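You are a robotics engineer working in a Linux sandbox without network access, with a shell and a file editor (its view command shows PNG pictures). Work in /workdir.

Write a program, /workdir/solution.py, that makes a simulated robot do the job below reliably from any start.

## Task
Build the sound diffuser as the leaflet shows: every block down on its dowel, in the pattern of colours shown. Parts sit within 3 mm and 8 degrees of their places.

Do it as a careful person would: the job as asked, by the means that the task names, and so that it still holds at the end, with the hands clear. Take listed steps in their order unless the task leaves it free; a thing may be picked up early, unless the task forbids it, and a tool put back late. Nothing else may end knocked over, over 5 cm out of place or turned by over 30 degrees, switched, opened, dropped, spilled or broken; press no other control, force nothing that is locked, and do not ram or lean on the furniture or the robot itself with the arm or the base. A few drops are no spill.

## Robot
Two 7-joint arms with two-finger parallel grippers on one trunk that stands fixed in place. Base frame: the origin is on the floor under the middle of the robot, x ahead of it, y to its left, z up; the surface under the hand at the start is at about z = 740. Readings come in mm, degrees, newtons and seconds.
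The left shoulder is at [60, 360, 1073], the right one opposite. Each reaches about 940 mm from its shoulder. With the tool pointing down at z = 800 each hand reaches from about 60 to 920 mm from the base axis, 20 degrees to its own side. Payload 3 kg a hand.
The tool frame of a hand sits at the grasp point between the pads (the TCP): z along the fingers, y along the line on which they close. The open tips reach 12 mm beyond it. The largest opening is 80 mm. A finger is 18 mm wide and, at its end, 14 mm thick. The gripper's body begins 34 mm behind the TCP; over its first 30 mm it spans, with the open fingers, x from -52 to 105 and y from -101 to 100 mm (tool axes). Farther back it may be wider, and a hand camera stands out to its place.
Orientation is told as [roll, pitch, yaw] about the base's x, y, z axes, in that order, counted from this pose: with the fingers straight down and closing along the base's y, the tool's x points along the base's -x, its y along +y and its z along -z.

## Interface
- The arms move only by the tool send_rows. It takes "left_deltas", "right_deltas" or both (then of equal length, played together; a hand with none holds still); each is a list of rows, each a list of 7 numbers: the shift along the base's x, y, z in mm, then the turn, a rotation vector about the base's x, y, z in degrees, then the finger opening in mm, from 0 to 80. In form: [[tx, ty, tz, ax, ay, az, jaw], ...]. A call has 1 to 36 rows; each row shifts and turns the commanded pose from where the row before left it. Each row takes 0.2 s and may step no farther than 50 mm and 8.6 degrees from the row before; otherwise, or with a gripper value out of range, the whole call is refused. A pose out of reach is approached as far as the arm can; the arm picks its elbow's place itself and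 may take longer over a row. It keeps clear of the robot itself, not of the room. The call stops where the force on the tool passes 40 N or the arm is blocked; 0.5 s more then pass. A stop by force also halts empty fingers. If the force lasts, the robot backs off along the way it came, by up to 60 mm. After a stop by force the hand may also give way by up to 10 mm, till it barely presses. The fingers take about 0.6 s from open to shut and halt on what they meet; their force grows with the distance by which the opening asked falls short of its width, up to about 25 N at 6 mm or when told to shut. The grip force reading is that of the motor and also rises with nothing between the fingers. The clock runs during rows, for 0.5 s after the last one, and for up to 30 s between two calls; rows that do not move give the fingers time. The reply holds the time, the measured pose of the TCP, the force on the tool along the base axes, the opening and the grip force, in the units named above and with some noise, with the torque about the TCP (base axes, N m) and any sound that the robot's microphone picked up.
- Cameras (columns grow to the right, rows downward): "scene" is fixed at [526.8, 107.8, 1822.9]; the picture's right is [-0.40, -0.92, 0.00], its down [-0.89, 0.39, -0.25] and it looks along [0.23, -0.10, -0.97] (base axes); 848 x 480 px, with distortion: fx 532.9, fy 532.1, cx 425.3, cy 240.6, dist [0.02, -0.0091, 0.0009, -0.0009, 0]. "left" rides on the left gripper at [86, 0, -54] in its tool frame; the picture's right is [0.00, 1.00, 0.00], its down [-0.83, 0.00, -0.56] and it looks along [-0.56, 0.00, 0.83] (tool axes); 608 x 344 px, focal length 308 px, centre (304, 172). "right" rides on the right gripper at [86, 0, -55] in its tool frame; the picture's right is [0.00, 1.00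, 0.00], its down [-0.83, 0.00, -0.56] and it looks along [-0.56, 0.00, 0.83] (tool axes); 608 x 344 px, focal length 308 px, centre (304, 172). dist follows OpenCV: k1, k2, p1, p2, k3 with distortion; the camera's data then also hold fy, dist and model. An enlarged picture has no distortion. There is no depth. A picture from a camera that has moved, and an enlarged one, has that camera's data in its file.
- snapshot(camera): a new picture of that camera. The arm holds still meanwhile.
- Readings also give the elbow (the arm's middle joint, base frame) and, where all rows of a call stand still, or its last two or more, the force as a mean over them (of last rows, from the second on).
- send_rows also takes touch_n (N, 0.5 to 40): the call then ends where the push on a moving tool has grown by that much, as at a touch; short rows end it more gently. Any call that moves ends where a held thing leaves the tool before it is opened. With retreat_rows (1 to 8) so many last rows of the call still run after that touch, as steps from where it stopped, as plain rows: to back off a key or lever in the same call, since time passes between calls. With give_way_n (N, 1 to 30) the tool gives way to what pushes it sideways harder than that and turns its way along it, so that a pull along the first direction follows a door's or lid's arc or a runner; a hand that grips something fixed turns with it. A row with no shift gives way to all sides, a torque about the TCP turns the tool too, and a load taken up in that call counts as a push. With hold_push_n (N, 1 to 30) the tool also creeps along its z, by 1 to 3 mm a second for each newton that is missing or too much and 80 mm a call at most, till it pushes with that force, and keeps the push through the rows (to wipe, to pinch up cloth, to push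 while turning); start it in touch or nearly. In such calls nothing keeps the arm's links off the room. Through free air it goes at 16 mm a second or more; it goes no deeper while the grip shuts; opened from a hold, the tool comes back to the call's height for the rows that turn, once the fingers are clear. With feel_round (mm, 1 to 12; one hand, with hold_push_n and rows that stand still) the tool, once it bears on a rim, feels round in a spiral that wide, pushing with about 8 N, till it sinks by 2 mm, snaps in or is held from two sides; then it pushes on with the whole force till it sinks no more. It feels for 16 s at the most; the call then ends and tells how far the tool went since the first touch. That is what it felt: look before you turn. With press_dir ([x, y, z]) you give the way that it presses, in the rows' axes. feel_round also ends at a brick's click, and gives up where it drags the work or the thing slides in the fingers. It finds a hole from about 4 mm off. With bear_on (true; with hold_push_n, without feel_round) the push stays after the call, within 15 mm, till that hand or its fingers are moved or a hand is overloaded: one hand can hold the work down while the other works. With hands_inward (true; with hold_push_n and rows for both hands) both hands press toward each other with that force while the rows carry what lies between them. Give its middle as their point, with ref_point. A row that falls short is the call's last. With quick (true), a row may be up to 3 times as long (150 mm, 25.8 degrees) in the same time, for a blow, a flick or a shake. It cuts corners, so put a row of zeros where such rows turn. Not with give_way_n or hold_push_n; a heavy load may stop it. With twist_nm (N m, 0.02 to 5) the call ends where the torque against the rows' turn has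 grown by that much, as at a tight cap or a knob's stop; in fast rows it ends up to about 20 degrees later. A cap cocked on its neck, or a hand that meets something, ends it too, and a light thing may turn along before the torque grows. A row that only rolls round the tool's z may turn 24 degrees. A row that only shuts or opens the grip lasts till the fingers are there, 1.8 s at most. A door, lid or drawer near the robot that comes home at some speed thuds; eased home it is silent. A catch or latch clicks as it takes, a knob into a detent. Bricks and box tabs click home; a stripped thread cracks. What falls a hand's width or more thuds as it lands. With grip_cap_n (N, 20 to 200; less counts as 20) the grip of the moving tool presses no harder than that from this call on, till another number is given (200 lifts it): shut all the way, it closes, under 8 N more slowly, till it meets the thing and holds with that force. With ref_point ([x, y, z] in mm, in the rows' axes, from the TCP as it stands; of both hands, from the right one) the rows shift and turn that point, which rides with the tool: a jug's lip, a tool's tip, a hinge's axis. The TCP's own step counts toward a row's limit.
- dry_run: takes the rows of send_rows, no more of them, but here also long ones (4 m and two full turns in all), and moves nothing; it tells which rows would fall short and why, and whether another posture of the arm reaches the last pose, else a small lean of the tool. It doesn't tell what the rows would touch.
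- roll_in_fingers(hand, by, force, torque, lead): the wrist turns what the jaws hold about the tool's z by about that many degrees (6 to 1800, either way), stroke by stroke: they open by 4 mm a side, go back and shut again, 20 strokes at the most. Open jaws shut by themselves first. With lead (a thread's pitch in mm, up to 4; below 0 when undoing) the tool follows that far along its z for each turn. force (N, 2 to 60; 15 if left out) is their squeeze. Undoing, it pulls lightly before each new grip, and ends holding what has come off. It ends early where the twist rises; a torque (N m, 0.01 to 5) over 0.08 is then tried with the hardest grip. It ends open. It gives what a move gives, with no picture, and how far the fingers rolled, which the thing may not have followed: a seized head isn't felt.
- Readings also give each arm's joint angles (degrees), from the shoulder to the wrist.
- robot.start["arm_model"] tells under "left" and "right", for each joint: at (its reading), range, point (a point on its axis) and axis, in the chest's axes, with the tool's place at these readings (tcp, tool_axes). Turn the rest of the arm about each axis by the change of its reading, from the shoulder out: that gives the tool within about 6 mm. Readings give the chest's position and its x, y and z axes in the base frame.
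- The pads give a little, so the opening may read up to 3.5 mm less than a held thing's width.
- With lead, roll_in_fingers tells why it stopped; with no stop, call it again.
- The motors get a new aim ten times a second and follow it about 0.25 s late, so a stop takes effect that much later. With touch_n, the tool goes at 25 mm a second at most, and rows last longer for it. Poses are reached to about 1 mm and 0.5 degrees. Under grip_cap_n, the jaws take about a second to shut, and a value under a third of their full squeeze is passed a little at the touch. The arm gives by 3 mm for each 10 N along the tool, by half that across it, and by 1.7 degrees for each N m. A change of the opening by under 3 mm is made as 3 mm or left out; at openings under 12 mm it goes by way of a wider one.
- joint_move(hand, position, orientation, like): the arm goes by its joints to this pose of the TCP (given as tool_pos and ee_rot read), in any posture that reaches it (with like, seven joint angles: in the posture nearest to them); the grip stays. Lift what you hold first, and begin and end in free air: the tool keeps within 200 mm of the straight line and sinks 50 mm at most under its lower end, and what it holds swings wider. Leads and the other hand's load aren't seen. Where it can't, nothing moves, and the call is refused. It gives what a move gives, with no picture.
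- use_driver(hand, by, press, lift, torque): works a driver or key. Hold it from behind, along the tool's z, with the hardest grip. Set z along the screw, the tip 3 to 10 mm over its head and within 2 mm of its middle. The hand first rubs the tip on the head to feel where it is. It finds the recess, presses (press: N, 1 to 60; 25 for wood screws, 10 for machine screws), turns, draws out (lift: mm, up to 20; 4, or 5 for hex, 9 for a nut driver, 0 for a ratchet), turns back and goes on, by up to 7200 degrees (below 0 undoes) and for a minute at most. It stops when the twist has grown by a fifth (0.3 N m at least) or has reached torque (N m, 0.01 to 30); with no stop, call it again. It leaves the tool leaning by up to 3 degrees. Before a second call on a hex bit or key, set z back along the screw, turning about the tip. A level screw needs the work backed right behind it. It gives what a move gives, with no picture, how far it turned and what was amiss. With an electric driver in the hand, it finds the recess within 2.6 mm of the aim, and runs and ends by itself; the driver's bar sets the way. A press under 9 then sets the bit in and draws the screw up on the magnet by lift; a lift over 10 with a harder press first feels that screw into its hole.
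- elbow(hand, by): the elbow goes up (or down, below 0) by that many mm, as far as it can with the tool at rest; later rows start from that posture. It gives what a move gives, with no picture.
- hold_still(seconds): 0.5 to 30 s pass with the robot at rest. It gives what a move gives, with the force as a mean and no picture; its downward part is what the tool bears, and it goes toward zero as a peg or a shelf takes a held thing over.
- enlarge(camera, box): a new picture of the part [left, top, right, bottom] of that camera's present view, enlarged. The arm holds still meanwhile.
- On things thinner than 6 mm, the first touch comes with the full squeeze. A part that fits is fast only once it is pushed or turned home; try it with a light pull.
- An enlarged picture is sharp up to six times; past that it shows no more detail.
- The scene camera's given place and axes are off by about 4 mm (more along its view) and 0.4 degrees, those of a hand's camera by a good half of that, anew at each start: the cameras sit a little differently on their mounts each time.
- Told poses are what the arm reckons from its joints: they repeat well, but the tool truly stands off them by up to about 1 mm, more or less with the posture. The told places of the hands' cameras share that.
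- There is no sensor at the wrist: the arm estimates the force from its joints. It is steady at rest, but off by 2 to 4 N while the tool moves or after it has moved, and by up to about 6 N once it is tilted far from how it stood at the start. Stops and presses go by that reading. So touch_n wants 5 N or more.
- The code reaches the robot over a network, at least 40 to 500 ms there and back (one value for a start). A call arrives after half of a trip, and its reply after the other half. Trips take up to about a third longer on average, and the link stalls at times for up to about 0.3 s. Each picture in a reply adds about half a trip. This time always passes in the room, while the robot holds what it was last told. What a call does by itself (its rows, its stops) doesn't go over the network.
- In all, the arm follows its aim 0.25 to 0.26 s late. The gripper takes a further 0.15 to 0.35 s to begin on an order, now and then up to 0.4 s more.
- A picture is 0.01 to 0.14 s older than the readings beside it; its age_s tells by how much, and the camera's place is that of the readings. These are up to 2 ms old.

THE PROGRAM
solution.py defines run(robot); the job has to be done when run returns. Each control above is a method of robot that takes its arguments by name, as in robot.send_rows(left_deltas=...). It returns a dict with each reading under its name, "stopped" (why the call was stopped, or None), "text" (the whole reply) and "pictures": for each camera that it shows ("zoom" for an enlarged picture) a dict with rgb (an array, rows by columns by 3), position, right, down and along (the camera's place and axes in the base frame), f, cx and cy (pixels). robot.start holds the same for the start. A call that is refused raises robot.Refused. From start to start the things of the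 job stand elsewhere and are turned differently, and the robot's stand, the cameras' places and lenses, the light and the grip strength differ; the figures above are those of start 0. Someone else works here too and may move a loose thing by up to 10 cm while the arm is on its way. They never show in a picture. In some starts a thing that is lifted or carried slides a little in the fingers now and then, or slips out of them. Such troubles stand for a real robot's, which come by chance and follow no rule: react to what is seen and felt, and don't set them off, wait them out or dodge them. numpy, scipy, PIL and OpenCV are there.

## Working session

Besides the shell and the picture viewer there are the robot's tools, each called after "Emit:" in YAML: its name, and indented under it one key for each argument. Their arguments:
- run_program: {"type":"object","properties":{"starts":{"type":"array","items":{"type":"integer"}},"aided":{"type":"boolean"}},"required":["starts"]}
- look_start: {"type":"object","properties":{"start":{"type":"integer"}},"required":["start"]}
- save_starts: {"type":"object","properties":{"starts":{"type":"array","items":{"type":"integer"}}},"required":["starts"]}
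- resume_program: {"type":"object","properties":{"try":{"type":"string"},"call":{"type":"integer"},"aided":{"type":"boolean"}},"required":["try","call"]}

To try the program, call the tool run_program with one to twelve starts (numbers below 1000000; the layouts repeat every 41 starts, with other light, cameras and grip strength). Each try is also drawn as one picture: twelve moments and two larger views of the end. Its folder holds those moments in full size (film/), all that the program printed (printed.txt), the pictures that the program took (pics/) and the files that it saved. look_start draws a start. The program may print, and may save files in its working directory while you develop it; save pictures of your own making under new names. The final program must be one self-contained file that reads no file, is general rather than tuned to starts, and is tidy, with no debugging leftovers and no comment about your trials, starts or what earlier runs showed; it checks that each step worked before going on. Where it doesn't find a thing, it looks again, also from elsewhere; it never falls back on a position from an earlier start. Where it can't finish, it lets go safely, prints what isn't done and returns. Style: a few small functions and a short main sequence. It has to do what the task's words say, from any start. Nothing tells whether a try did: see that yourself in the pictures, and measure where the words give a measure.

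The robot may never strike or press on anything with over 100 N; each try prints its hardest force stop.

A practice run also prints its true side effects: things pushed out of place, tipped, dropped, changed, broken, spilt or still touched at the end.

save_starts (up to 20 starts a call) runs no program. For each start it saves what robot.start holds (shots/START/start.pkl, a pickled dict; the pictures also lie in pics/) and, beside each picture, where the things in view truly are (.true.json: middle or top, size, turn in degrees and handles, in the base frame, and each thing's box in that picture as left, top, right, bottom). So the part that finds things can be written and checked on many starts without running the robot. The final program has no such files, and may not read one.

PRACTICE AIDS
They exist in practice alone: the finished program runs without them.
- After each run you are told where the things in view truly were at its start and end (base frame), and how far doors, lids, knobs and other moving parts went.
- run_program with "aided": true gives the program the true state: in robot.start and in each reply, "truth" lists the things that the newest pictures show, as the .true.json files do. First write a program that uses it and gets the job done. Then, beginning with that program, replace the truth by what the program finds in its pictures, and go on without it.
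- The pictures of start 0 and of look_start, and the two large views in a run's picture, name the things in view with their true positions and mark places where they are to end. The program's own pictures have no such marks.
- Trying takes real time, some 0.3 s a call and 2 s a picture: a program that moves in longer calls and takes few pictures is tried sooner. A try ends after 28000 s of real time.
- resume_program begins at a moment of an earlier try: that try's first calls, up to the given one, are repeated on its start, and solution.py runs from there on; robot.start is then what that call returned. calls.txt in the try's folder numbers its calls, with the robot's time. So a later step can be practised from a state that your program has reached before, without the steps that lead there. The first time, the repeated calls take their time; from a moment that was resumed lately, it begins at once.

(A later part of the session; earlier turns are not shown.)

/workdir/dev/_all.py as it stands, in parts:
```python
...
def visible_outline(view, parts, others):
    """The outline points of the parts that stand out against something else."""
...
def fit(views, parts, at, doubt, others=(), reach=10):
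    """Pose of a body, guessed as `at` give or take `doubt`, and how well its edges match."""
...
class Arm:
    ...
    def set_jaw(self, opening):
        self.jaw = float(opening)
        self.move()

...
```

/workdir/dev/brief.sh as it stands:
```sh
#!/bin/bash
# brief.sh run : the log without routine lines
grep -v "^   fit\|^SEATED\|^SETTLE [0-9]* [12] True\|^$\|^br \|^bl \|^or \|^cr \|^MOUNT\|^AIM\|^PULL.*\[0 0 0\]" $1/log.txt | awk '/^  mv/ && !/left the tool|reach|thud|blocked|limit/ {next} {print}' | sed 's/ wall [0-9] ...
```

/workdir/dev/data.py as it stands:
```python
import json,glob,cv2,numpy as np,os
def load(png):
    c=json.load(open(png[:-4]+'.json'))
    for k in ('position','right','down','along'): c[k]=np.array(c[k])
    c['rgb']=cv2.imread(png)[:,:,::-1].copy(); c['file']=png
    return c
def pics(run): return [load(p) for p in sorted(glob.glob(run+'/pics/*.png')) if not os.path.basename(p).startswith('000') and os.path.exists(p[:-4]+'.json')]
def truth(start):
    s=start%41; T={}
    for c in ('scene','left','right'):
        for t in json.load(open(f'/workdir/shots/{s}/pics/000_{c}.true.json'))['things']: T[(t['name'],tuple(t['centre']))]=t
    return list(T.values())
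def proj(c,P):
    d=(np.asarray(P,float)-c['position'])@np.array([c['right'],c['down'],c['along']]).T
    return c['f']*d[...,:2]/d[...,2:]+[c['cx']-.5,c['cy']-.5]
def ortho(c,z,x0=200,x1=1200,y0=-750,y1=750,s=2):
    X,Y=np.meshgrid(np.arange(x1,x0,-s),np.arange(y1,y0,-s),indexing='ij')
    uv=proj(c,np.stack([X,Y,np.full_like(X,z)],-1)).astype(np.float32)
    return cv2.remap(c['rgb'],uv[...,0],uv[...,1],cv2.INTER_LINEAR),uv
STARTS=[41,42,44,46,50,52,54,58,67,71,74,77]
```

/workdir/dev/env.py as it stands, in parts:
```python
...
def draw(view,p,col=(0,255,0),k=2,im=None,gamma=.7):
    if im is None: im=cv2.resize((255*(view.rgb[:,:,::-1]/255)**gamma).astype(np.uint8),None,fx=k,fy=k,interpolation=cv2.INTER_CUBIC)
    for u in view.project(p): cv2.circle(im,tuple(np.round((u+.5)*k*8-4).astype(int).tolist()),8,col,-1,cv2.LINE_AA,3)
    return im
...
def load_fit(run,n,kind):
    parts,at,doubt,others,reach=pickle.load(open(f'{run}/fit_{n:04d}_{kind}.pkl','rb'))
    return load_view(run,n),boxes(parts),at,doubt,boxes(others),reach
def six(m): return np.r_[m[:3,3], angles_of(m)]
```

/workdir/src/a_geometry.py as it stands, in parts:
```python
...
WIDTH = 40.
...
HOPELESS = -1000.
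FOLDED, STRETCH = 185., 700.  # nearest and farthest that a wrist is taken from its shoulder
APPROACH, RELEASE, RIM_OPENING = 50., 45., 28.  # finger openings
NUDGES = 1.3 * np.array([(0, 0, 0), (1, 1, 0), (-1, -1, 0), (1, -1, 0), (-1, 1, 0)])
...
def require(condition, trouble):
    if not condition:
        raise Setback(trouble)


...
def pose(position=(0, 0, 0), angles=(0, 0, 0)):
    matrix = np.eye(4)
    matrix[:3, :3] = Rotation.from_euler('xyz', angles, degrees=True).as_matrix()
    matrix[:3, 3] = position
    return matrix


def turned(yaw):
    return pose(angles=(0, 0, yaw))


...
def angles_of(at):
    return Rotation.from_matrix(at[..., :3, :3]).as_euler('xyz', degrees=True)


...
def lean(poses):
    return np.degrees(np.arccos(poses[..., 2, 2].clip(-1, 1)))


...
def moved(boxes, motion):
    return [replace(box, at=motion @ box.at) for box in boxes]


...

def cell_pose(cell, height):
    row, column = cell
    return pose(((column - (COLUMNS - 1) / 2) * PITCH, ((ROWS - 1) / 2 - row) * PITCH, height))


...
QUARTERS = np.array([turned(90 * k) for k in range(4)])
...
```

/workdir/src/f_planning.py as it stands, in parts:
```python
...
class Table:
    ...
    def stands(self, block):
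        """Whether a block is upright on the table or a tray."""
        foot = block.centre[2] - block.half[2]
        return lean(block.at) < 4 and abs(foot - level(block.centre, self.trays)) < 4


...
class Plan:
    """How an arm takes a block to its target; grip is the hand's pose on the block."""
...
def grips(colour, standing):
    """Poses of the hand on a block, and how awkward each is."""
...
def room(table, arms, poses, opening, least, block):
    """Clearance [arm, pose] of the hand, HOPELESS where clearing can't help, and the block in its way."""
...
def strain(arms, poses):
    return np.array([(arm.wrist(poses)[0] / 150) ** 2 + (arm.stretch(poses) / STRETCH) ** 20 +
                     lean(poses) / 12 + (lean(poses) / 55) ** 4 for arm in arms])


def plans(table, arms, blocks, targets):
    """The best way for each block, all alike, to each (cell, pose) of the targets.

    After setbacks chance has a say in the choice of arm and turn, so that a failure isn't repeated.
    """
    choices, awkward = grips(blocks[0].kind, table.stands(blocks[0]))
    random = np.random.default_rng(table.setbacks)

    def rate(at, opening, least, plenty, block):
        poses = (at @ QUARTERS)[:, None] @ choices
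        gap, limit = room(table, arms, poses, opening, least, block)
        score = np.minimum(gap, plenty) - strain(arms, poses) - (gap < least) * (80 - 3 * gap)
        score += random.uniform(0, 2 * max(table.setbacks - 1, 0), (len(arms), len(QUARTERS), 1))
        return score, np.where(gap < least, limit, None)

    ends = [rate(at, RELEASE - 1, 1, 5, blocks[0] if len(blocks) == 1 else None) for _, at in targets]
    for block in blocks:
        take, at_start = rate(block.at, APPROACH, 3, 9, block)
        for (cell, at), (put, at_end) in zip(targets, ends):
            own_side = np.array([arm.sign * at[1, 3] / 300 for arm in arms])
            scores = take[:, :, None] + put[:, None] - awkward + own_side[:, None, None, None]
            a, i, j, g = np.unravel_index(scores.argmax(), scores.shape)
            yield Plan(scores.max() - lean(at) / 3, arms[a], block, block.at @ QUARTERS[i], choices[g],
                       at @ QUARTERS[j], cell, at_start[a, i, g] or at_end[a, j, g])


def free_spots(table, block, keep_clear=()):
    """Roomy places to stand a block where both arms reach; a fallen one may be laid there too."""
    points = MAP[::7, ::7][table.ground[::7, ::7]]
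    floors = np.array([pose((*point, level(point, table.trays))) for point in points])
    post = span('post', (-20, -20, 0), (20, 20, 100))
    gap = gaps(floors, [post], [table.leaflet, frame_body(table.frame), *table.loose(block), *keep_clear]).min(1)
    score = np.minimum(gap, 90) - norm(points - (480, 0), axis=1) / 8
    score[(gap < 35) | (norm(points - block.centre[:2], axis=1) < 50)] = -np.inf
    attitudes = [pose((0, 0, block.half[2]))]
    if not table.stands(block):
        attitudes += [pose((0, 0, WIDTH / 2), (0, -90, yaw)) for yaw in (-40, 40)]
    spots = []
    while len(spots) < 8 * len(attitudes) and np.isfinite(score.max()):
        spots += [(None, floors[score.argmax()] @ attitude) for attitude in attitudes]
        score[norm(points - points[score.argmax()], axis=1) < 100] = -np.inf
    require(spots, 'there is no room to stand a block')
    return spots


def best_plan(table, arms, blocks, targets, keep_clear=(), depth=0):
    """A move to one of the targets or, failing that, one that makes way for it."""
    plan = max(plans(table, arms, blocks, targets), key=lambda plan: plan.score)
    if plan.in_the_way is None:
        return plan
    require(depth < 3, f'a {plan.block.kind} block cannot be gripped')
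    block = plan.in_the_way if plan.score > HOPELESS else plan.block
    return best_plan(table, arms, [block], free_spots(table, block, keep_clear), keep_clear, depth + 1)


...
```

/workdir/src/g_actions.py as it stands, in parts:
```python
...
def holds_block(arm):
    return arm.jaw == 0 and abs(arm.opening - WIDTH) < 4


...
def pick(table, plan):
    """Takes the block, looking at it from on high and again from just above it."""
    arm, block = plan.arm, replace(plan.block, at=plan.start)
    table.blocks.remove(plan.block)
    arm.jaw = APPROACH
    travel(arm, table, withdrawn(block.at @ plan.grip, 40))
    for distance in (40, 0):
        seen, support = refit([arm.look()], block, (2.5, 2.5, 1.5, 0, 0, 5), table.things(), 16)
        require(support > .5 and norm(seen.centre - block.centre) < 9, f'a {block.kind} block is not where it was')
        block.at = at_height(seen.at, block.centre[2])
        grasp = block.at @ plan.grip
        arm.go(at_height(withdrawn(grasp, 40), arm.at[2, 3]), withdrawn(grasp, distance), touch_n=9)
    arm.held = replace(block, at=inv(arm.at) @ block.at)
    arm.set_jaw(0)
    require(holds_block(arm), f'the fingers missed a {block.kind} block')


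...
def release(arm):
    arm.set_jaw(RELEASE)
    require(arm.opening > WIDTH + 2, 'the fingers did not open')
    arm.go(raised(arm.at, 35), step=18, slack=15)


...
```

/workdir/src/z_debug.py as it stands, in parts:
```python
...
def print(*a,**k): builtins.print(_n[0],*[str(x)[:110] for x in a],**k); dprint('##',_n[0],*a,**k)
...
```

```bash
cd /workdir; dev/brief.sh runs/018_start5 170 | cut -c1-175 | grep -v "^FRAME\|^SURVEY" | head -90
```

```text
PULL [ 668.4 -41.1 740 0 0 -157.65] [-45 24 0] []
PLAN 36 right cream [ 398 -368 755.] -> (0, 5) [545 -97 770.] lean 0>0 grip [0 9.] 0>0 score 10.4
SETTLE 48 5 True 0.7
PLAN 55 left cream [391 195 755.] -> (2, 2) [628 27 770.] lean 0>0 grip [0 9.] 0>0 score 10.2
 mv 63 l t170 [628.3 26.9 909.3 -0.2 0.2 -67.4] err [-0 -0.5 -0.1] F [0.9, 1.4, 0.1] w 0.0 ['heard: thud']
## 64 Setback: a cream block slipped out.
STRAY 93 cream [711 57 752.] 4 cr 0.25 [618 10]; None 4s
ELBOW 94 left [320.1, 302.9, 1262.2] [284.9, 241.0, 1278.1] 0.4 80.1
STRAY 106 cream [567 12 752.] 6 cr 0.49 [614 16]; ([614  16  780  1  -48  13.]), 'lean 48', 'hole 0.00 -0.34') 5s
PLAN 106 right cream [614 16 780.] -> None [ 354 -417 755.] lean 48>0 grip [-6 9.] 36>12 score 8.9
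ELBOW 108 right [271.0, -288.0, 1312.0] [271.0, -288.0, 1312.0] 0.2 49.8
 mv 115 r t297 [ 580.1 -38.3 920.8 -0.9 30.1 -179.6] err [226.1 384.5 0.5] F [0.5, -1.3, -1.0] w 0.0 the held thing left the tool; the comma ['heard: thud']
## 115 Setback: the right arm the held thing left the tool; the commanded pose is now the measured one.
ELBOW 148 right [324.1, -323.0, 1261.9] [314.0, -300.0, 1270.0] 0.3 80.1
STRAY 150 cream [603 -78 752.] 6 cr 0.63 [611 16]; ([611  16  779  -0  -32  17.]), 'lean 32', 'hole 0.00 -0.28') 13s
PLAN 150 right cream [611 16 779.] -> None [ 459 -375 755.] lean 32>0 grip [-6 9.] 20>12 score 12.5
STRAY 176 cream [ 459 -375 755.] 7 cr 0.80 [ 459 -375]; ([ 459  -375  754  -0  -1  0.]), 'lean 1', 'hole 0.00 -0.49') 15s
PLAN 176 left cream [414 300 755.] -> (2, 2) [627 27 770.] lean 0>0 grip [0 9.] 0>0 score 13.4
PLAN 192 right cream [ 459 -375 755.] -> (1, 3) [605 -27 770.] lean 0>0 grip [0 9.] 0>0 score 10.1
PLAN 208 right cream [481 134 755.] -> (0, 1) [697 -34 770.] lean 0>0 grip [0 9.] 0>0 score 9.9
PLAN 223 left cream [ 463 -233 755.] -> (2, 0) [703 58 770.] lean 0>0 grip [0 9.] 0>0 score 9.4
PLAN 239 right orange [ 672 -284 776.] -> (0, 3) [620 -67 782.] lean 0>0 grip [ 0 18.5] 0>0 score 14.0
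PLAN 255 right orange [ 595 -427 776.] -> (2, 5) [513 -23 782.] lean 0>0 grip [-6 18.5] 0>0 score 12.5
PLAN 270 left orange [631 328 776.] -> (2, 1) [666 41 782.] lean 0>0 grip [ 6 21.5] 0>0 score 11.4
 mv 278 l t730 [667.2 34.5 933.7 0.1 0.4 -67.4] err [-0.7 -0.6 0 ] F [0.9, 2.3, 0.0] w 0.0 ['heard: thud']
## 279 Setback: a orange block slipped out.
STRAY 312 orange [621 21 815.] 6 or 0.81 [609 21]; ([609  21  805  89  0  -71.]), 'lean 89', 'hole 0.35 -0.11') 21s
PLAN 312 right orange [609 21 805.] -> None [ 417 -207 768.] lean 89>0 grip [18 23.5] 29>60 score -2.9
 mv 320 r t866 [ 417.1 -189.1 936.9 0.7 60.2 90.5] err [0.3 0.1 0.7] F [1.8, -0.5, -1.9] w 12.6 the held thing left the tool; the comm ['heard: thud']
## 320 Setback: the right arm the held thing left the tool; the commanded pose is now the measured one.
STRAY 356 orange [414 -51 752.] 7 or 0.87 [420 -44]; ([420  -44  760  90  1  -1.]), 'lean 90', 'hole 0.00 -0.13') 15s
PLAN 356 right orange [420 -44 760.] -> None [ 312 -207 768.] lean 90>0 grip [18 18.5] 30>60 score 4.5
 mv 363 r t997 [421.2 -63.2 914.6 0.4 -30 89.2] err [108.7 126.3 -17 ] F [-1.2, -0.9, 0.2] w 0.0 the held thing left the tool; the comma 
## 363 Setback: the right arm the held thing left the tool; the commanded pose is now the measured one.
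ELBOW 377 right [264.7, -419.3, 1319.9] [257.2, -374.1, 1332.9] 0.1 80.1
STRAY 398 orange [ 405 -150 752.] 6 or 0.92 [ 408 -164]; ([ 408  -164  760  90  0  -168.]), 'lean 90', 'hole 0.11 0.00') 13s
PLAN 398 left orange [ 408 -164 760.] -> None [354 213 768.] lean 90>0 grip [ 6 18.5] 30>60 score 10.4
ELBOW 416 left [6.9, 438.0, 1386.0] [3.1, 410.1, 1391.1] 0.6 79.5
STRAY 422 orange [354 213 767.5] 5 or 0.86 [353 214]; ([353  214  767  -0  -0  0.]), 'lean 1', 'hole 0.00 -0.66') 12s
PLAN 422 right orange [353 214 768.] -> (1, 4) [566 -44 782.] lean 0>0 grip [ 0 18.5] 0>0 score 20.2
ELBOW 424 right [217.9, -190.0, 1302.1] [191.0, -176.0, 1309.2] 0.7 50.1
PLAN 439 left orange [659 390 776.] -> (1, 0) [719 18 782.] lean 0>0 grip [ 0 18.5] 0>0 score 13.7
 mv 447 l t1242 [707.1 94.1 932.3 -0.2 -0.2 -55.4] err [-11.8 76.2 1.1] F [2.4, 0.9, -1.1] w 0.0 the held thing left the tool; the comma ['heard: thud']
## 447 Setback: the left arm the held thing left the tool; the commanded pose is now the measured one.
STRAY 480 orange [675 156 752.] 6 or 0.81 [674 155]; ([674  155  769  -35  72  90.]), 'lean 76', 'hole 0.00 -0.09') 14s
PLAN 480 left orange [674 155 769.] -> None [354 213 768.] lean 76>0 grip [ 6 18.5] 18>60 score -0.5
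STRAY 502 orange [354 213 767.5] 5 or 0.88 [353 213]; ([353  213  767  -0  -0  0.]), 'lean 1', 'hole 0.00 -0.50') 13s
PLAN 502 left orange [353 213 768.] -> (1, 0) [718 20 782.] lean 0>0 grip [ 0 18.5] 0>0 score 13.8
PLAN 517 right blue [ 654 -455 788.] -> None [ 417 -207 780.] lean 0>0 grip [ 0 31.] 0>0 score 14.0
PLAN 530 right orange [ 662 -384 776.] -> (2, 1) [664 41 782.] lean 0>0 grip [ 0 18.5] 0>0 score 13.5
SETTLE 542 3 True 0.6
PLAN 547 left blue [ 417 -207 780.] -> (2, 3) [589 9 795.] lean 0>0 grip [ 0 31.] 0>0 score 14.0
PLAN 563 left blue [757 390 788.] -> (1, 2) [642 -13 795.] lean 0>0 grip [ 0 31.] 0>0 score 13.8
## 571 Setback: a blue block slipped out.
STRAY 602 blue [639 21 833.] 5 bl 0.73 [637 1]; ([ 637  1  818  40  -51  -128.]), 'lean 61', 'hole 0.00 -0.20') 13s
## 602 Setback: a blue block cannot be gripped.
## 621 Setback: a blue block cannot be gripped.
## 641 Setback: a blue block cannot be gripped.
## 661 Setback: a blue block cannot be gripped.
## 681 Setback: a blue block cannot be gripped.
## 683 Not done Cells (row, column) without their block: [(0, 0), (0, 2), (0, 4), (1, 1), (1, 2), (1, 5), (2, 4)]
## 683 cpu 572
```

View /workdir/runs/018_start5/film.png

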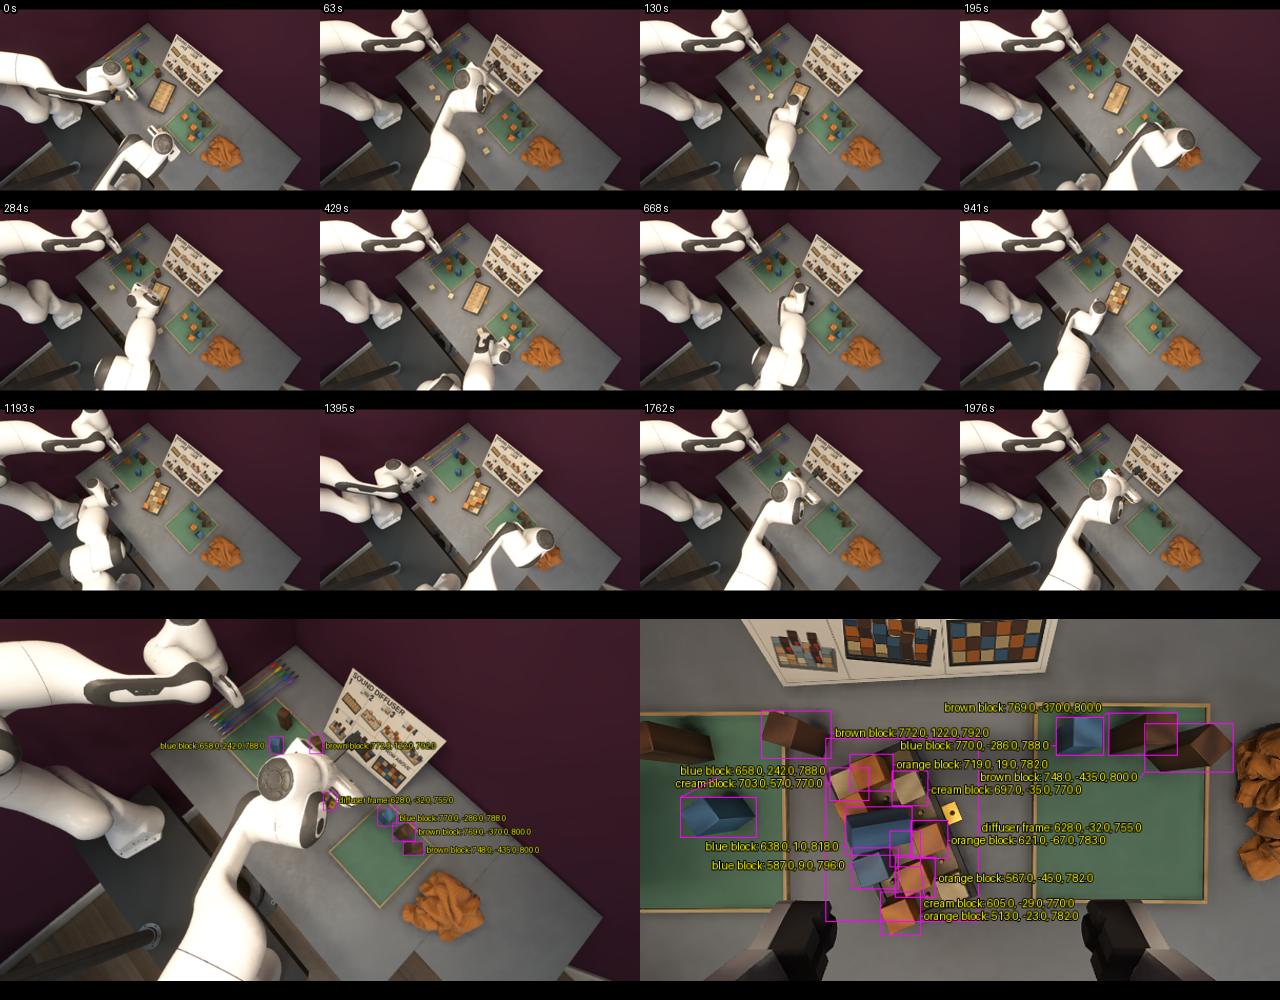

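```bash
cd /workdir; for s in 7 8 9; do echo == $s; dev/brief.sh runs/018_start$s 150 | grep -v "^FRAME\|^SURVEY\|^ELBOW\|lean 0>0 grip.* 0>0" | cut -c1-150; done
```

```text
== 7
PULL [722.58 4.67 740 0 0 -0.84] [-120 0 0] []
## 30 Setback: the frame is not where it was.
PULL [658.61 31.69 740 0 0 -0.19] [-45 -36 0] []
 mv 83 l t232 [552.1 36.2 908.9 0.2 0.2 -91 ] err [-0.8 0.2 -0.3] F [0.0, -0.2, 1.6] w 0.0 ['heard: thud']
## 84 Setback: a cream block slipped out.
STRAY 118 cream [504 21 752.] 6 cr 0.54 [560 20]; ([560  20  778  38  -2  14.]), 'lean 38', 'hole 0.00 -0.53') 6s
PLAN 118 left cream [560 20 778.] -> None [480 318 755.] lean 38>0 grip [ 0 14.] 20>18 score 9.4
STRAY 142 cream [480 318 755.] 6 cr 0.82 [481 319]; ([481  319  754  -1  1  179.]), 'lean 1', 'hole 0.00 -0.99') 15s
 mv 242 r t633 [ 683.6 -219.5 930.7 -0.1 0.4 46 ] err [ -32.8 -171.8 -0.1] F [1.8, -0.2, 0.4] w 0.0 the held thing left the tool; the comm ['heard: th
## 242 Setback: the right arm the held thing left the tool; the commanded pose is now the measured one.
STRAY 276 orange [ 675 -258 752.] 6 or 0.94 [ 676 -259]; ([ 676  -259  774  0  -0  36.]), 'lean 0', 'hole 0.00 -1.00') 15s
SETTLE 303 3 True 0.7
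PLAN 355 right blue [ 858 -230 788.] -> (1, 2) [592 -5 795.] lean 0>0 grip [ 0 37.] 12>12 score 3.0
 mv 362 r t952 [593 -5 961.6 -0.3 -11.9 90.3] err [ 1 0.4 -0.2] F [0.4, -1.8, 0.3] w 0.0 ['heard: thud']
## 363 Setback: a blue block slipped out.
STRAY 396 blue [603 3 833.] 6 bl 0.77 [600 -1]; ([600  -1  813  14  26  28.]), 'lean 30', 'hole 0.00 -0.72') 14s
PLAN 396 left blue [600 -1 813.] -> None [543 276 780.] lean 30>0 grip [ 0 36.] 26>12 score 6.2
STRAY 421 blue [543 276 780.] 6 bl 0.74 [543 277]; ([543  277  779  0  -0  0.]), 'lean 0', 'hole 0.00 -0.95') 14s
PLAN 437 left brown [836 273 800.] -> None [543 276 792.] lean 0>0 grip [ 0 43.5] 12>12 score 12.0
PLAN 449 left brown [858 336 800.] -> None [396 213 792.] lean 0>0 grip [ 0 43.5] 12>12 score 12.2
PLAN 461 left blue [858 420 788.] -> (1, 5) [716 -5 795.] lean 0>0 grip [ 0 34.] 12>12 score 10.0
## 500 Setback: a brown block slipped out.
STRAY 532 brown [693 120 752.] 5 br 0.76 [688 123]; ([688  123  771  179  -78  81.]), 'lean 102', 'hole 0.00 -0.07') 12s
PLAN 532 left brown [688 123 771.] -> None [543 276 760.] lean 102>90 grip [0 0.] 12>0 score -16.2
STRAY 556 brown [543 276 760.] 6 br 0.81 [543 277]; ([ 543  277  759  90  1  -130.]), 'lean 90', 'hole 0.20 -0.07') 14s
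PLAN 556 left brown [543 277 759.] -> None [375 192 792.] lean 90>0 grip [ 6 43.5] 30>60 score 3.8
 mv 563 l t1523 [445.9 247 982.9 0.7 12.7 -63.8] err [70.9 61.1 1 ] F [0.2, 1.2, 1.3] w 30.1 the held thing left the tool; the comma ['heard: thud']
## 563 Setback: the left arm the held thing left the tool; the commanded pose is now the measured one.
STRAY 598 brown [477 318 752.] 6 br 0.89 [470 347]; ([470  347  759  -44  90  54.]), 'lean 90', 'hole 0.00 -0.10') 14s
PLAN 598 left brown [470 347 759.] -> None [543 276 792.] lean 90>0 grip [ 6 43.5] 30>60 score 6.2
STRAY 623 brown [543 276 792.5] 6 br 0.63 [544 276]; ([544  276  792  0  -0  1.]), 'lean 0', 'hole 0.00 -0.82') 19s
PLAN 656 right brown [ 873 -311 800.] -> (0, 4) [675 36 808.] lean 0>0 grip [ 0 43.5] 12>12 score 10.7
## 683 cpu 405
== 8
PULL [693.04 37.36 740 0 0 -90.35] [-45 0 0] []
SETTLE 49 3 True 0.3
 mv 61 l t156 [691.4 98.8 909 0.1 -0.1 -90.3] err [-0.2 0.2 0.3] F [-0.1, 0.4, 0.4] w 0.0 ['heard: thud']
## 62 Setback: a cream block slipped out.
STRAY 95 cream [675 147 752.] 6 cr 0.17 [659 137]; None 7s
STRAY 101 cream [729 21 779.] 11 cr 0.51 [717 26]; ([717  26  777  180  -2  119.]), 'lean 178', 'hole 4.05 0.00') 9s
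PLAN 101 right cream [717 26 777.] -> None [ 417 -186 760.] lean 178>90 grip [ 12 -14.] 38>54 score -30.1
STRAY 126 cream [ 417 -186 760.] 6 cr 0.85 [ 416 -185]; ([ 416  -185  760  148  -89  -107.]), 'lean 91', 'hole 0.06 -0.11') 21s
PLAN 126 right cream [ 416 -185 760.] -> None [ 333 -165 755.] lean 91>0 grip [18 9.] 37>54 score 0.4
STRAY 150 cream [ 333 -165 755.] 5 cr 0.80 [ 334 -163]; ([ 334  -163  755  1  -1  -1.]), 'lean 1', 'hole 0.00 -0.41') 14s
SETTLE 241 5 True -0.7
 mv 256 l t641 [653 152 934.5 -0.2 0.3 -90.9] err [-0.5 -0 0.4] F [-0.5, -1.6, -0.3] w 0.0 ['heard: thud']
## 257 Setback: a orange block slipped out.
STRAY 290 orange [693 201 752.] 6 or 0.85 [692 213]; ([692  213  770  -37  86  -83.]), 'lean 86', 'hole 0.07 -0.07') 18s
PLAN 302 left orange [692 213 770.] -> None [312 150 760.] lean 86>90 grip [-12 18.5] 9>12 score -20.6
STRAY 327 orange [312 150 760.] 5 or 0.92 [313 149]; ([313  149  759  90  0  -50.]), 'lean 90', 'hole 0.32 0.00') 13s
PLAN 327 right orange [313 149 759.] -> None [ 543 -270 776.] lean 90>0 grip [-6 18.5] 48>42 score 4.4
STRAY 352 orange [ 543 -270 775.5] 6 or 0.90 [ 543 -270]; ([ 543  -270  776  0  -1  -1.]), 'lean 1', 'hole 0.00 -0.66') 14s
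PLAN 367 left orange [674 352 776.] -> (1, 0) [653 141 782.] lean 0>0 grip [-11 18.5] 24>24 score 5.9
SETTLE 380 3 True 0.3
 mv 453 r t1144 [611.2 18.5 956 -0.1 -0.3 88.4] err [-0.4 0.5 -0.1] F [-1.8, -1.4, -1.2] w 0.0 ['heard: thud']
## 454 Setback: a blue block slipped out.
STRAY 487 blue [468 -42 761.] 6 bl 0.96 [486 -54]; ([486  -54  760  -75  89  55.]), 'lean 90', 'hole -0.00 -0.09') 16s
PLAN 487 right blue [486 -54 760.] -> None [ 333 -249 780.] lean 90>0 grip [-6 31.] 48>42 score 4.8
 mv 500 r t1279 [ 333.5 -255.4 926.2 -0.5 -40.1 84 ] err [ 7.6 -13.5 0.3] F [-0.4, -2.4, 1.4] w 79.8 ['right hand out of reach, approached as far as t
 mv 503 r t1281 [ 334.4 -255.6 926.3 -0.3 -38.6 83 ] err [8.5 0.5 5.3] F [-2.4, -0.6, 2.0] w 79.8 ['right hand out of reach, approached as far as the 
STRAY 514 blue [ 333 -249 780.] 5 bl 0.94 [ 333 -249]; ([ 333  -249  781  1  0  0.]), 'lean 1', 'hole 0.00 -0.41') 11s
## 578 Setback: a brown block slipped out.
STRAY 618 brown [567 -24 788.] 6 br 0.79 [546 -17]; ([ 546  -17  775  -106  -3  81.]), 'lean 106', 'hole 0.08 0.00') 19s
PLAN 618 right brown [546 -17 775.] -> None [ 459 -228 792.] lean 106>0 grip [-6 43.5] 52>54 score 2.3
STRAY 645 brown [ 459 -228 792.5] 6 br 0.92 [ 460 -228]; ([ 460  -228  793  -0  0  179.]), 'lean 0', 'hole 0.00 -0.23') 14s
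## 707 cpu 414
== 9
PULL [ 780.48 -46.28 740 0 0 -106.04] [-150 12 0] [array([ 624  -162  755.])]
 mv 70 r t191 [628.8 -55.1 909 -0.1 0.1 74.1] err [ 0.4 -0.3 0.1] F [-2.1, 0.0, -0.2] w 0.0 ['heard: thud']
## 71 Setback: a cream block slipped out.
STRAY 105 cream [612 75 752.] 6 cr 0.27 [619 6]; None 6s
STRAY 119 cream [ 567 -132 752.] 6 cr 0.21 [623 -87]; None 5s
STRAY 131 cream [666 -96 752.] 6 cr 0.45 [629 -56]; ([629  -56  770  -0  -0  -16.]), 'lean 0', 'hole 0.00 -0.67') 14s
SETTLE 206 7 True -1.1
## 240 Setback: a orange block slipped out.
STRAY 272 orange [ 738 -141 752.] 5 or 0.85 [ 748 -143]; ([ 748  -143  760  90  1  -94.]), 'lean 90', 'hole 0.00 -0.10') 13s
PLAN 272 right orange [ 748 -143 760.] -> None [ 501 -270 760.] lean 90>90 grip [ 6 -18.5] 1>0 score -17.2
STRAY 296 orange [ 501 -270 760.] 6 or 0.88 [ 502 -270]; ([ 502  -270  760  90  -0  131.]), 'lean 90', 'hole 0.01 -0.02') 16s
PLAN 296 right orange [ 502 -270 760.] -> None [ 417 -207 760.] lean 90>90 grip [-6 18.5] 1>0 score -17.1
STRAY 320 orange [ 417 -207 760.] 6 or 0.90 [ 418 -208]; ([ 418  -208  760  -48  89  92.]), 'lean 89', 'hole 0.21 -0.05') 20s
PLAN 320 right orange [ 418 -208 760.] -> None [ 459 -249 768.] lean 89>0 grip [-6 18.5] 47>42 score 4.7
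STRAY 344 orange [ 459 -249 767.5] 6 or 0.88 [ 460 -249]; ([ 460  -249  767  0  0  1.]), 'lean 0', 'hole 0.00 -0.19') 14s
PLAN 372 left orange [754 281 776.] -> (0, 3) [667 -68 782.] lean 0>0 grip [ 0 24.5] 36>36 score 4.7
## 387 Setback: the frame is not where it was.
STRAY 418 orange [756 282 752.] 5 or 0.86 [754 281]; ([754  281  775  -0  -0  2.]), 'lean 0', 'hole 0.00 -0.77') 11s
PLAN 418 left orange [754 281 776.] -> (0, 3) [668 -68 782.] lean 0>0 grip [ 0 24.5] 36>36 score 4.7
## 432 Setback: the frame is not where it was.
STRAY 463 orange [756 282 752.] 5 or 0.86 [753 280]; ([753  280  775  0  -0  2.]), 'lean 0', 'hole 0.00 -0.77') 11s
PLAN 463 left orange [753 280 776.] -> (0, 3) [668 -67 782.] lean 0>0 grip [ 0 24.5] 36>36 score 5.8
## 467 Setback: a orange block is not where it was.
STRAY 500 orange [774 336 752.] 6 or 0.90 [776 336]; ([776  336  775  0  -0  6.]), 'lean 0', 'hole 0.00 -0.91') 14s
 mv 551 l t1510 [701.6 52.7 956.3 0.1 -0.3 -14.9] err [ 0.2 -0.5 0.2] F [0.8, 1.1, -0.5] w 0.0 ['heard: thud']
## 552 Setback: a blue block slipped out.
STRAY 579 blue [756 75 752.] 11 bl 0.80 [781 66]; ([ 781  66  760  89  1  -105.]), 'lean 89', 'hole 0.00 0.00') 24s
PLAN 579 left blue [781 66 760.] -> None [396 276 760.] lean 89>90 grip [-6 0.] 1>0 score -18.7
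STRAY 603 blue [396 276 760.] 5 bl 0.96 [396 276]; ([396  276  759  -90  0  -49.]), 'lean 90', 'hole 0.00 -0.08') 12s
PLAN 603 left blue [396 276 759.] -> None [480 318 780.] lean 90>0 grip [-6 31.] 48>42 score 4.7
STRAY 627 blue [480 318 780.] 6 bl 0.92 [480 318]; ([480  318  780  0  -0  -0.]), 'lean 0', 'hole 0.00 -0.91') 16s
PLAN 642 left blue [856 359 788.] -> (1, 2) [638 -18 795.] lean 0>0 grip [ 0 31.] 12>12 score 11.3
PLAN 658 right blue [ 879 -278 788.] -> (1, 5) [ 606 -136 795.] lean 0>0 grip [ 0 34.] 24>24 score 7.5
## 683 Setback: a brown block slipped out.
STRAY 718 brown [612 30 833.] 6 br 0.65 [648 23]; ([648  23  823  -0  67  165.]), 'lean 67', 'hole 0.00 -0.31') 14s
PLAN 718 right brown [648 23 823.] -> None [ 501 -270 792.] lean 67>0 grip [ 0 43.5] 19>48 score 8.1
STRAY 745 brown [ 501 -270 792.5] 6 br 0.74 [ 502 -271]; ([ 502  -271  793  0  0  1.]), 'lean 0', 'hole 0.00 -0.55') 18s
PLAN 761 right brown [ 852 -467 800.] -> (2, 4) [579 -84 808.] lean 0>0 grip [ 0 43.5] 12>12 score 11.5
PLAN 778 right brown [ 877 -380 800.] -> (1, 1) [651 25 808.] lean 0>0 grip [ 0 43.5] 12>12 score 11.1
PLAN 795 left brown [875 173 800.] -> (0, 2) [681 -26 808.] lean 0>0 grip [ 0 43.5] 24>24 score 9.1
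## 822 cpu 539
```

```bash
cd /workdir; grep -A22 "^PLAN 372" runs/018_start9/log.txt | cut -c1-170; grep -A8 "^PLAN 463" runs/018_start9/log.txt | cut -c1-170; cat > dev/t_fitpic.py <<'E'
exec(open('/workdir/dev/env.py').read())
run=sys.argv[1]; ims=[]
for a in sys.argv[2:]:
    n,kind=a.split(':'); v,parts,at,doubt,others,reach=load_fit(run,int(n),kind)
    r,s=fit([v],parts,at,doubt,others,reach); p0,_=visible_outline(v,moved(parts,at),others); p,_=visible_outline(v,moved(parts,r),others)
    print(n,kind,len(p),six(inv(at)@r),s)
    im=draw(v,p0,(0,0,255),k=1.5); ims.append(draw(v,p,(0,255,0),k=1.5,im=im))
if len(ims)%2: ims.append(ims[0]*0)
cv2.imwrite('view/a.png',np.vstack([np.hstack(ims[i:i+2]) for i in range(0,len(ims),2)]))
E
ls runs/018_start9/fit_03[789]* runs/018_start9/fit_046*
```

```text
PLAN 372 left orange [754. 281. 776.] -> (0, 3) [667. -68. 782.] lean 0>0 grip [ 0.  24.5] 36>36 score 4.7 wall 232
ELBOW 373 left [276.1, 258.9, 1295.9] [277.8, 275.0, 1301.2] 0.5 49.7
   fit 375 orange [-0.71 -0.05 -0.47  0.    0.    2.28] 0.93
  mv 376 l t1001 [752.6 281.  839.9  -0.3 -36.3   4.2] err [-0.3  0.3 -0.1] F [1.7, 1.4, 1.5] w 49.7  
   fit 377 orange [ 1.07  0.24 -0.29  0.    0.   -0.33] 0.90
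  mv 378 l t1004 [753.9 280.9 799.8  -0.1 -35.8   4. ] err [-0.   0.  -0.2] F [0.3, -0.1, 0.9] w 49.7  
   fit 381 orange [ 0.26 -0.13 -0.41 -0.36  0.05  0.22] 0.98
   fit 381 floor [0. 0. 0. 0. 0. 0.] 0.00
   fit 383 orange [-0.19  0.01  0.01 -0.01  0.38  0.12] 0.92
  mv 384 l t1022 [754.1 280.4 815.2   0.5 -36.1   1.9] err [ 0.9 -0.4  0.1] F [0.9, 1.2, 0.8] w 39.4  
  mv 385 l t1025 [753.6 280.8 799.9   0.4 -36.    1.4] err [ 0.4 -0.   2.8] F [0.6, 1.4, 5.9] w 39.4  
## 387 Setback: the frame is not where it was.
FRAME [ 633.64  -36.77 -105.34] 0.82
br 0.96 [ 852 -467]; br 0.91 [815 280]; br 0.88 [ 877 -380]; br 0.87 [875 173]; bl 0.86 [ 758 -461]; bl 0.93 [ 879 -278]; bl 0.87 [855 359]; bl 0.95 [396 274]; ELBOW 414 

STRAY 418 orange [756. 282. 752.] 5 or 0.86 [754 281]; (array([754., 281., 775.,  -0.,  -0.,   2.]), 'lean 0', 'hole 0.00 -0.77') 11s

SURVEY 418 9 9
PULL [ 633.64  -36.77  740.      0.      0.   -105.34] [0 0 0] []
PLAN 418 left orange [754. 281. 776.] -> (0, 3) [668. -68. 782.] lean 0>0 grip [ 0.  24.5] 36>36 score 4.7 wall 232
   fit 420 orange [-1.   -0.04 -0.41  0.    0.    0.31] 0.95
  mv 421 l t1131 [752.6 280.3 839.9  -0.2 -36.2   2.2] err [ 0.1 -0.3 -0.1] F [0.1, 1.6, 1.1] w 50.1  
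   fit 422 orange [ 1.1   0.01  0.08  0.    0.   -0.23] 0.92
PLAN 463 left orange [753. 280. 776.] -> (0, 3) [668. -67. 782.] lean 0>0 grip [ 0.  24.5] 36>36 score 5.8 wall 232
   fit 465 orange [-0.66 -0.05 -0.55  0.    0.    0.51] 0.97
  mv 466 l t1268 [752.7 279.7 839.7  -0.2 -36.    2. ] err [ 0.2 -0.6 -0.3] F [1.5, 0.4, 1.4] w 50.1  
   fit 467 orange [-1.53  2.07 -0.51  0.    0.   -7.86] 0.17
## 467 Setback: a orange block is not where it was.
FRAME [ 633.71  -36.78 -105.29] 0.78
br 0.96 [ 852 -467]; br 0.91 [815 280]; br 0.88 [ 877 -380]; br 0.84 [875 173]; bl 0.87 [ 758 -461]; bl 0.90 [ 880 -278]; bl 0.86 [855 359]; bl 0.83 [395 275]; ELBOW 498 

STRAY 500 orange [774. 336. 752.] 6 or 0.90 [776 336]; (array([776., 336., 775.,   0.,  -0.,   6.]), 'lean 0', 'hole 0.00 -0.91') 14s
runs/018_start9/fit_0375_orange.pkl
runs/018_start9/fit_0377_orange.pkl
runs/018_start9/fit_0381_floor.pkl
runs/018_start9/fit_0381_orange.pkl
runs/018_start9/fit_0383_orange.pkl
runs/018_start9/fit_0465_orange.pkl
runs/018_start9/fit_0467_orange.pkl
```

```bash
cd /workdir; python3 dev/t_fitpic.py runs/018_start9 381:floor 467:orange
```

```text
381 floor 0 [0. 0. 0. 0. 0. 0.] 0.0
467 orange 164 [-1.53  2.07 -0.51  0.    0.   -7.86] 0.17073170731707318
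```

View /workdir/view/a.png

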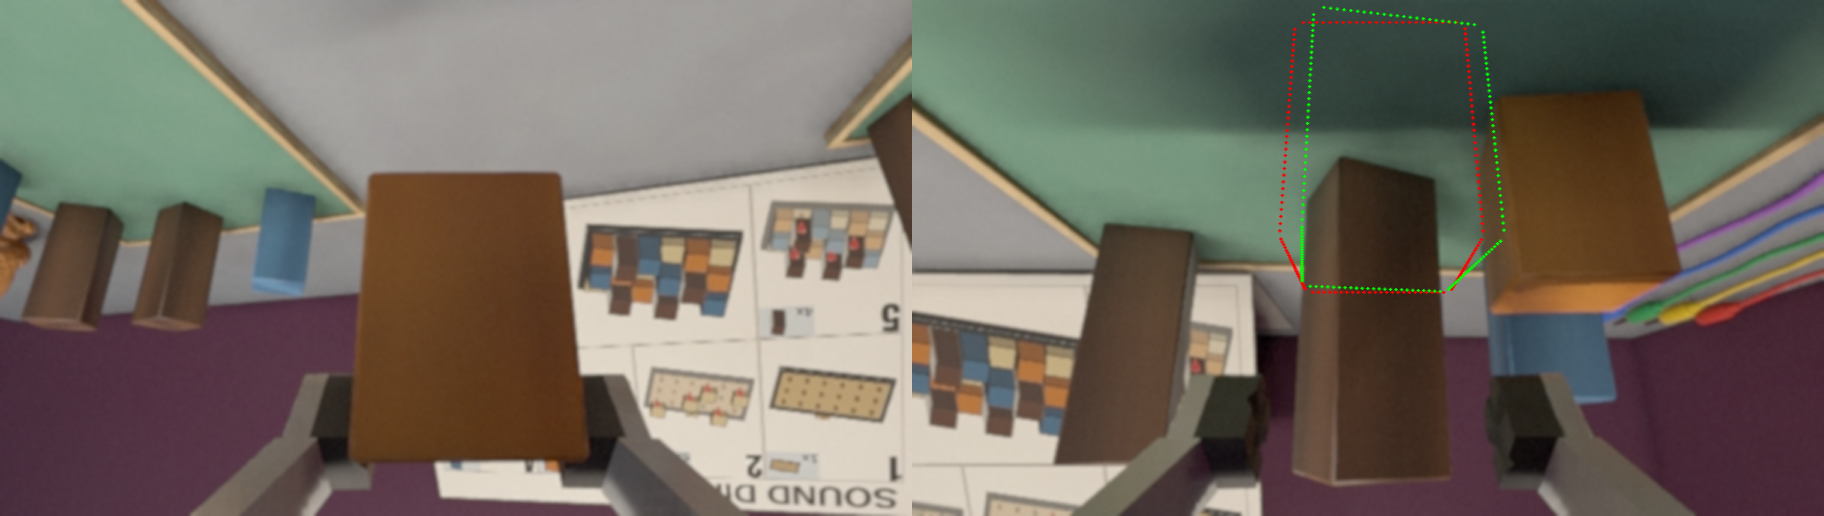

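```bash
cd /workdir; cat > dev/t_vis.py <<'E'
exec(open('/workdir/dev/env.py').read())
from collections import defaultdict
D=defaultdict(list)
for run in sorted(glob.glob('runs/01[58]*')):
  for f in sorted(glob.glob(run+'/fit_*floor.pkl')):
    n=int(f.split('fit_')[1][:4])
    if not os.path.exists(f'{run}/view_{n:04d}.pkl'): continue
    hand=pickle.load(open(f'{run}/view_{n:04d}.pkl','rb'))[1]; tilt=int(round(angles_of(hand)[1]/12)*12)
    if tilt==0 and len(D[0])>30: continue
    v,parts,at,doubt,others,reach=load_fit(run,n,'floor'); r,s=fit([v],parts,at,doubt,others,reach); p,_=visible_outline(v,moved(parts,r),others)
    D[tilt].append((len(p),round(s,2),round(norm((r-at)[:2,3]),1)))
for t in sorted(D): print(t,[(a,float(b),float(c)) for a,b,c in sorted(D[t])[:10]])
E
python3 dev/t_vis.py
```

```text
-36 [(0, 0.0, 0.0), (0, 0.0, 0.0)]
-24 [(91, 0.91, 4.5), (159, 0.89, 0.4), (167, 0.92, 3.1), (231, 0.93, 0.9), (263, 0.95, 0.6), (312, 0.8, 0.4), (323, 0.85, 0.5), (394, 0.87, 0.7)]
-12 [(171, 0.85, 0.7), (225, 0.84, 0.2), (246, 0.83, 0.5), (246, 0.96, 0.8), (260, 0.96, 0.5), (283, 0.9, 0.6), (284, 0.87, 0.7), (284, 0.88, 0.5), (288, 0.92, 0.1), (289, 0.83, 0.6)]
0 [(233, 0.97, 1.7), (236, 0.89, 0.5), (238, 1.0, 4.5), (246, 0.98, 0.8), (271, 0.96, 0.3), (275, 0.99, 0.4), (298, 0.95, 0.8), (312, 0.91, 0.6), (316, 0.88, 1.4), (319, 0.88, 1.1)]
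12 [(225, 0.88, 2.6), (228, 0.9, 0.7), (483, 0.77, 0.4), (508, 0.78, 3.3)]
```

```bash
cd /workdir; cp -r src src_bak_1640; python3 - <<'E'
p='src/a_geometry.py'; s=open(p).read()
s=s.replace("APPROACH, RELEASE, RIM_OPENING = 50., 45., 28.  # finger openings","APPROACH, RELEASE = 10., 5.  # the fingers' opening beyond a block's width\nRIM_OPENING = 28.")
s=s.replace('''def cell_pose(''','''def width_in(hand, block):
    """A block's extent along the line on which the fingers close."""
    return 2 * abs(hand[:3, 1] @ block.at[:3, :3]) @ block.half


def cell_pose(''')
open(p,'w').write(s)
p='src/f_planning.py'; s=open(p).read()
old=s[s.index("def plans("):s.index("def free_spots(")]
new='''def plans(table, arms, blocks, targets, twist):
    """The best way for each block, all alike, to each (cell, pose) of the targets.

    A twist of 45 degrees grips two edges instead of two faces. After setbacks chance has a say
    in the choice of arm and turn, so that a failure isn't repeated.
    """
    choices, awkward = grips(blocks[0].kind, table.stands(blocks[0]))
    sees_frame = angles_of(choices)[:, 1] > -30
    choices, awkward = turned(twist) @ choices, awkward + twist
    width = width_in(blocks[0].at @ choices[0], blocks[0])
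    random = np.random.default_rng(table.setbacks)

    def rate(at, opening, least, plenty, block, allowed=True):
        poses = (at @ QUARTERS)[:, None] @ choices
        gap, limit = room(table, arms, poses, opening, least, block)
        gap = np.where(allowed, gap, HOPELESS)
        score = np.minimum(gap, plenty) - strain(arms, poses) - (gap < least) * (80 - 3 * gap)
        score += random.uniform(0, 2 * max(table.setbacks - 1, 0), (len(arms), len(QUARTERS), 1))
        return score, np.where(gap < least, limit, None)

    ends = [rate(at, width + RELEASE - 1, 1, 5, blocks[0] if len(blocks) == 1 else None, sees_frame | (cell is None))
            for cell, at in targets]
    for block in blocks:
        take, at_start = rate(block.at, width + APPROACH, 3, 9, block)
        for (cell, at), (put, at_end) in zip(targets, ends):
            own_side = np.array([arm.sign * at[1, 3] / 300 for arm in arms])
            scores = take[:, :, None] + put[:, None] - awkward + own_side[:, None, None, None]
            a, i, j, g = np.unravel_index(scores.argmax(), scores.shape)
            yield Plan(scores.max() - lean(at) / 3, arms[a], block, block.at @ QUARTERS[i], choices[g],
                       at @ QUARTERS[j], cell, at_start[a, i, g] or at_end[a, j, g])


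'''
s=s.replace(old,new)
s=s.replace('''        attitudes += [pose((0, 0, WIDTH / 2), (0, -90, yaw)) for yaw in (-40, 40)]
''','''        attitudes += [pose((0, 0, WIDTH / 2), (0, -90, yaw)) for yaw in (-40, 40)]
        attitudes += [pose((0, 0, WIDTH / 2 ** .5), (0, -90, 0)) @ turned(45)]
''')
s=s.replace('''    plan = max(plans(table, arms, blocks, targets), key=lambda plan: plan.score)
''','''    twists = [0] if table.stands(blocks[0]) else [0, 45]
    plan = max((plan for twist in twists for plan in plans(table, arms, blocks, targets, twist)),
               key=lambda plan: plan.score)
''')
open(p,'w').write(s)
p='src/g_actions.py'; s=open(p).read()
s=s.replace("    return arm.jaw == 0 and abs(arm.opening - WIDTH) < 4\n","    return arm.jaw == 0 and WIDTH - 4 < arm.opening < width_in(np.eye(4), arm.held) + 4\n")
s=s.replace("    arm.jaw = APPROACH\n","    arm.jaw = float(width_in(block.at @ plan.grip, block) + APPROACH)\n")
s=s.replace('''    arm.set_jaw(RELEASE)
    require(arm.opening > WIDTH + 2, 'the fingers did not open')
''','''    arm.set_jaw(max(arm.opening, WIDTH) + RELEASE)
    require(arm.opening > arm.jaw - 3, 'the fingers did not open')
''')
open(p,'w').write(s)
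E
cat dev/t_right.py | head -40
```

```text
from t_plans import *
rng=np.random.default_rng(1)
for run in RUNS[:int(sys.argv[1])]:
  for trial in range(4):
    t=pickle.load(open(f'/workdir/dev/tab_{start_of(run)}.pkl','rb')); arms=[Arm(R,'left'),Arm(R,'right')]; t0=time.time()
    shift,way=plan_pull(t,arms); t.frame=pose(shift)@t.frame; t.blocks=[b for b in t.blocks if b not in way]
    colour=list(HEIGHT)[trial]; b=next(b for b in t.blocks if b.kind==colour); t.blocks.remove(b)
    for c in CELLS:
        if HEIGHT[t.pattern[c]]<HEIGHT[colour]: t.placed[c]=t.pattern[c]
    t.blocks=[x for x in t.blocks if HEIGHT[x.kind]>=HEIGHT[colour]]
    for _ in range(1000):
        u=rng.uniform(); p=b.centre*u+(1-u)*t.frame[:3,3]+rng.normal(0,35,3); flip=trial<2 and rng.uniform()<.4
        n=block_at(colour,pose((*p[:2],level(p,t.trays)+(b.half[2] if flip else 20)),(0,180 if flip else 90,rng.uniform(0,360))))
        if apart(n,t.blocks+[frame_body(t.frame),t.leaflet])>2 and apart(n,tray_boxes(t.trays))>-.1: break
    t.blocks.append(n); print(start_of(run),colour,six(n.at).round(),end=' ')
    for _ in range(8):
        if all(map(t.stands,t.blocks)): break
        try: p=next_plan(t,arms)
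        except Setback as e:
            print(e,end=''); pickle.dump(t,open(f'/tmp/fail_{start_of(run)}_{colour}.pkl','wb')); break
        t.blocks.remove(p.block); t.blocks.append(replace(p.block,at=p.target))
        print('| %s %s lean %.0f->%.0f blk %.0f (%.0f)'%(p.arm.side[0],p.block.kind[:2],lean(p.start@p.grip),lean(p.target@p.grip),lean(p.target),p.score),end=' ')
    print('%.0fs'%(time.time()-t0))
```

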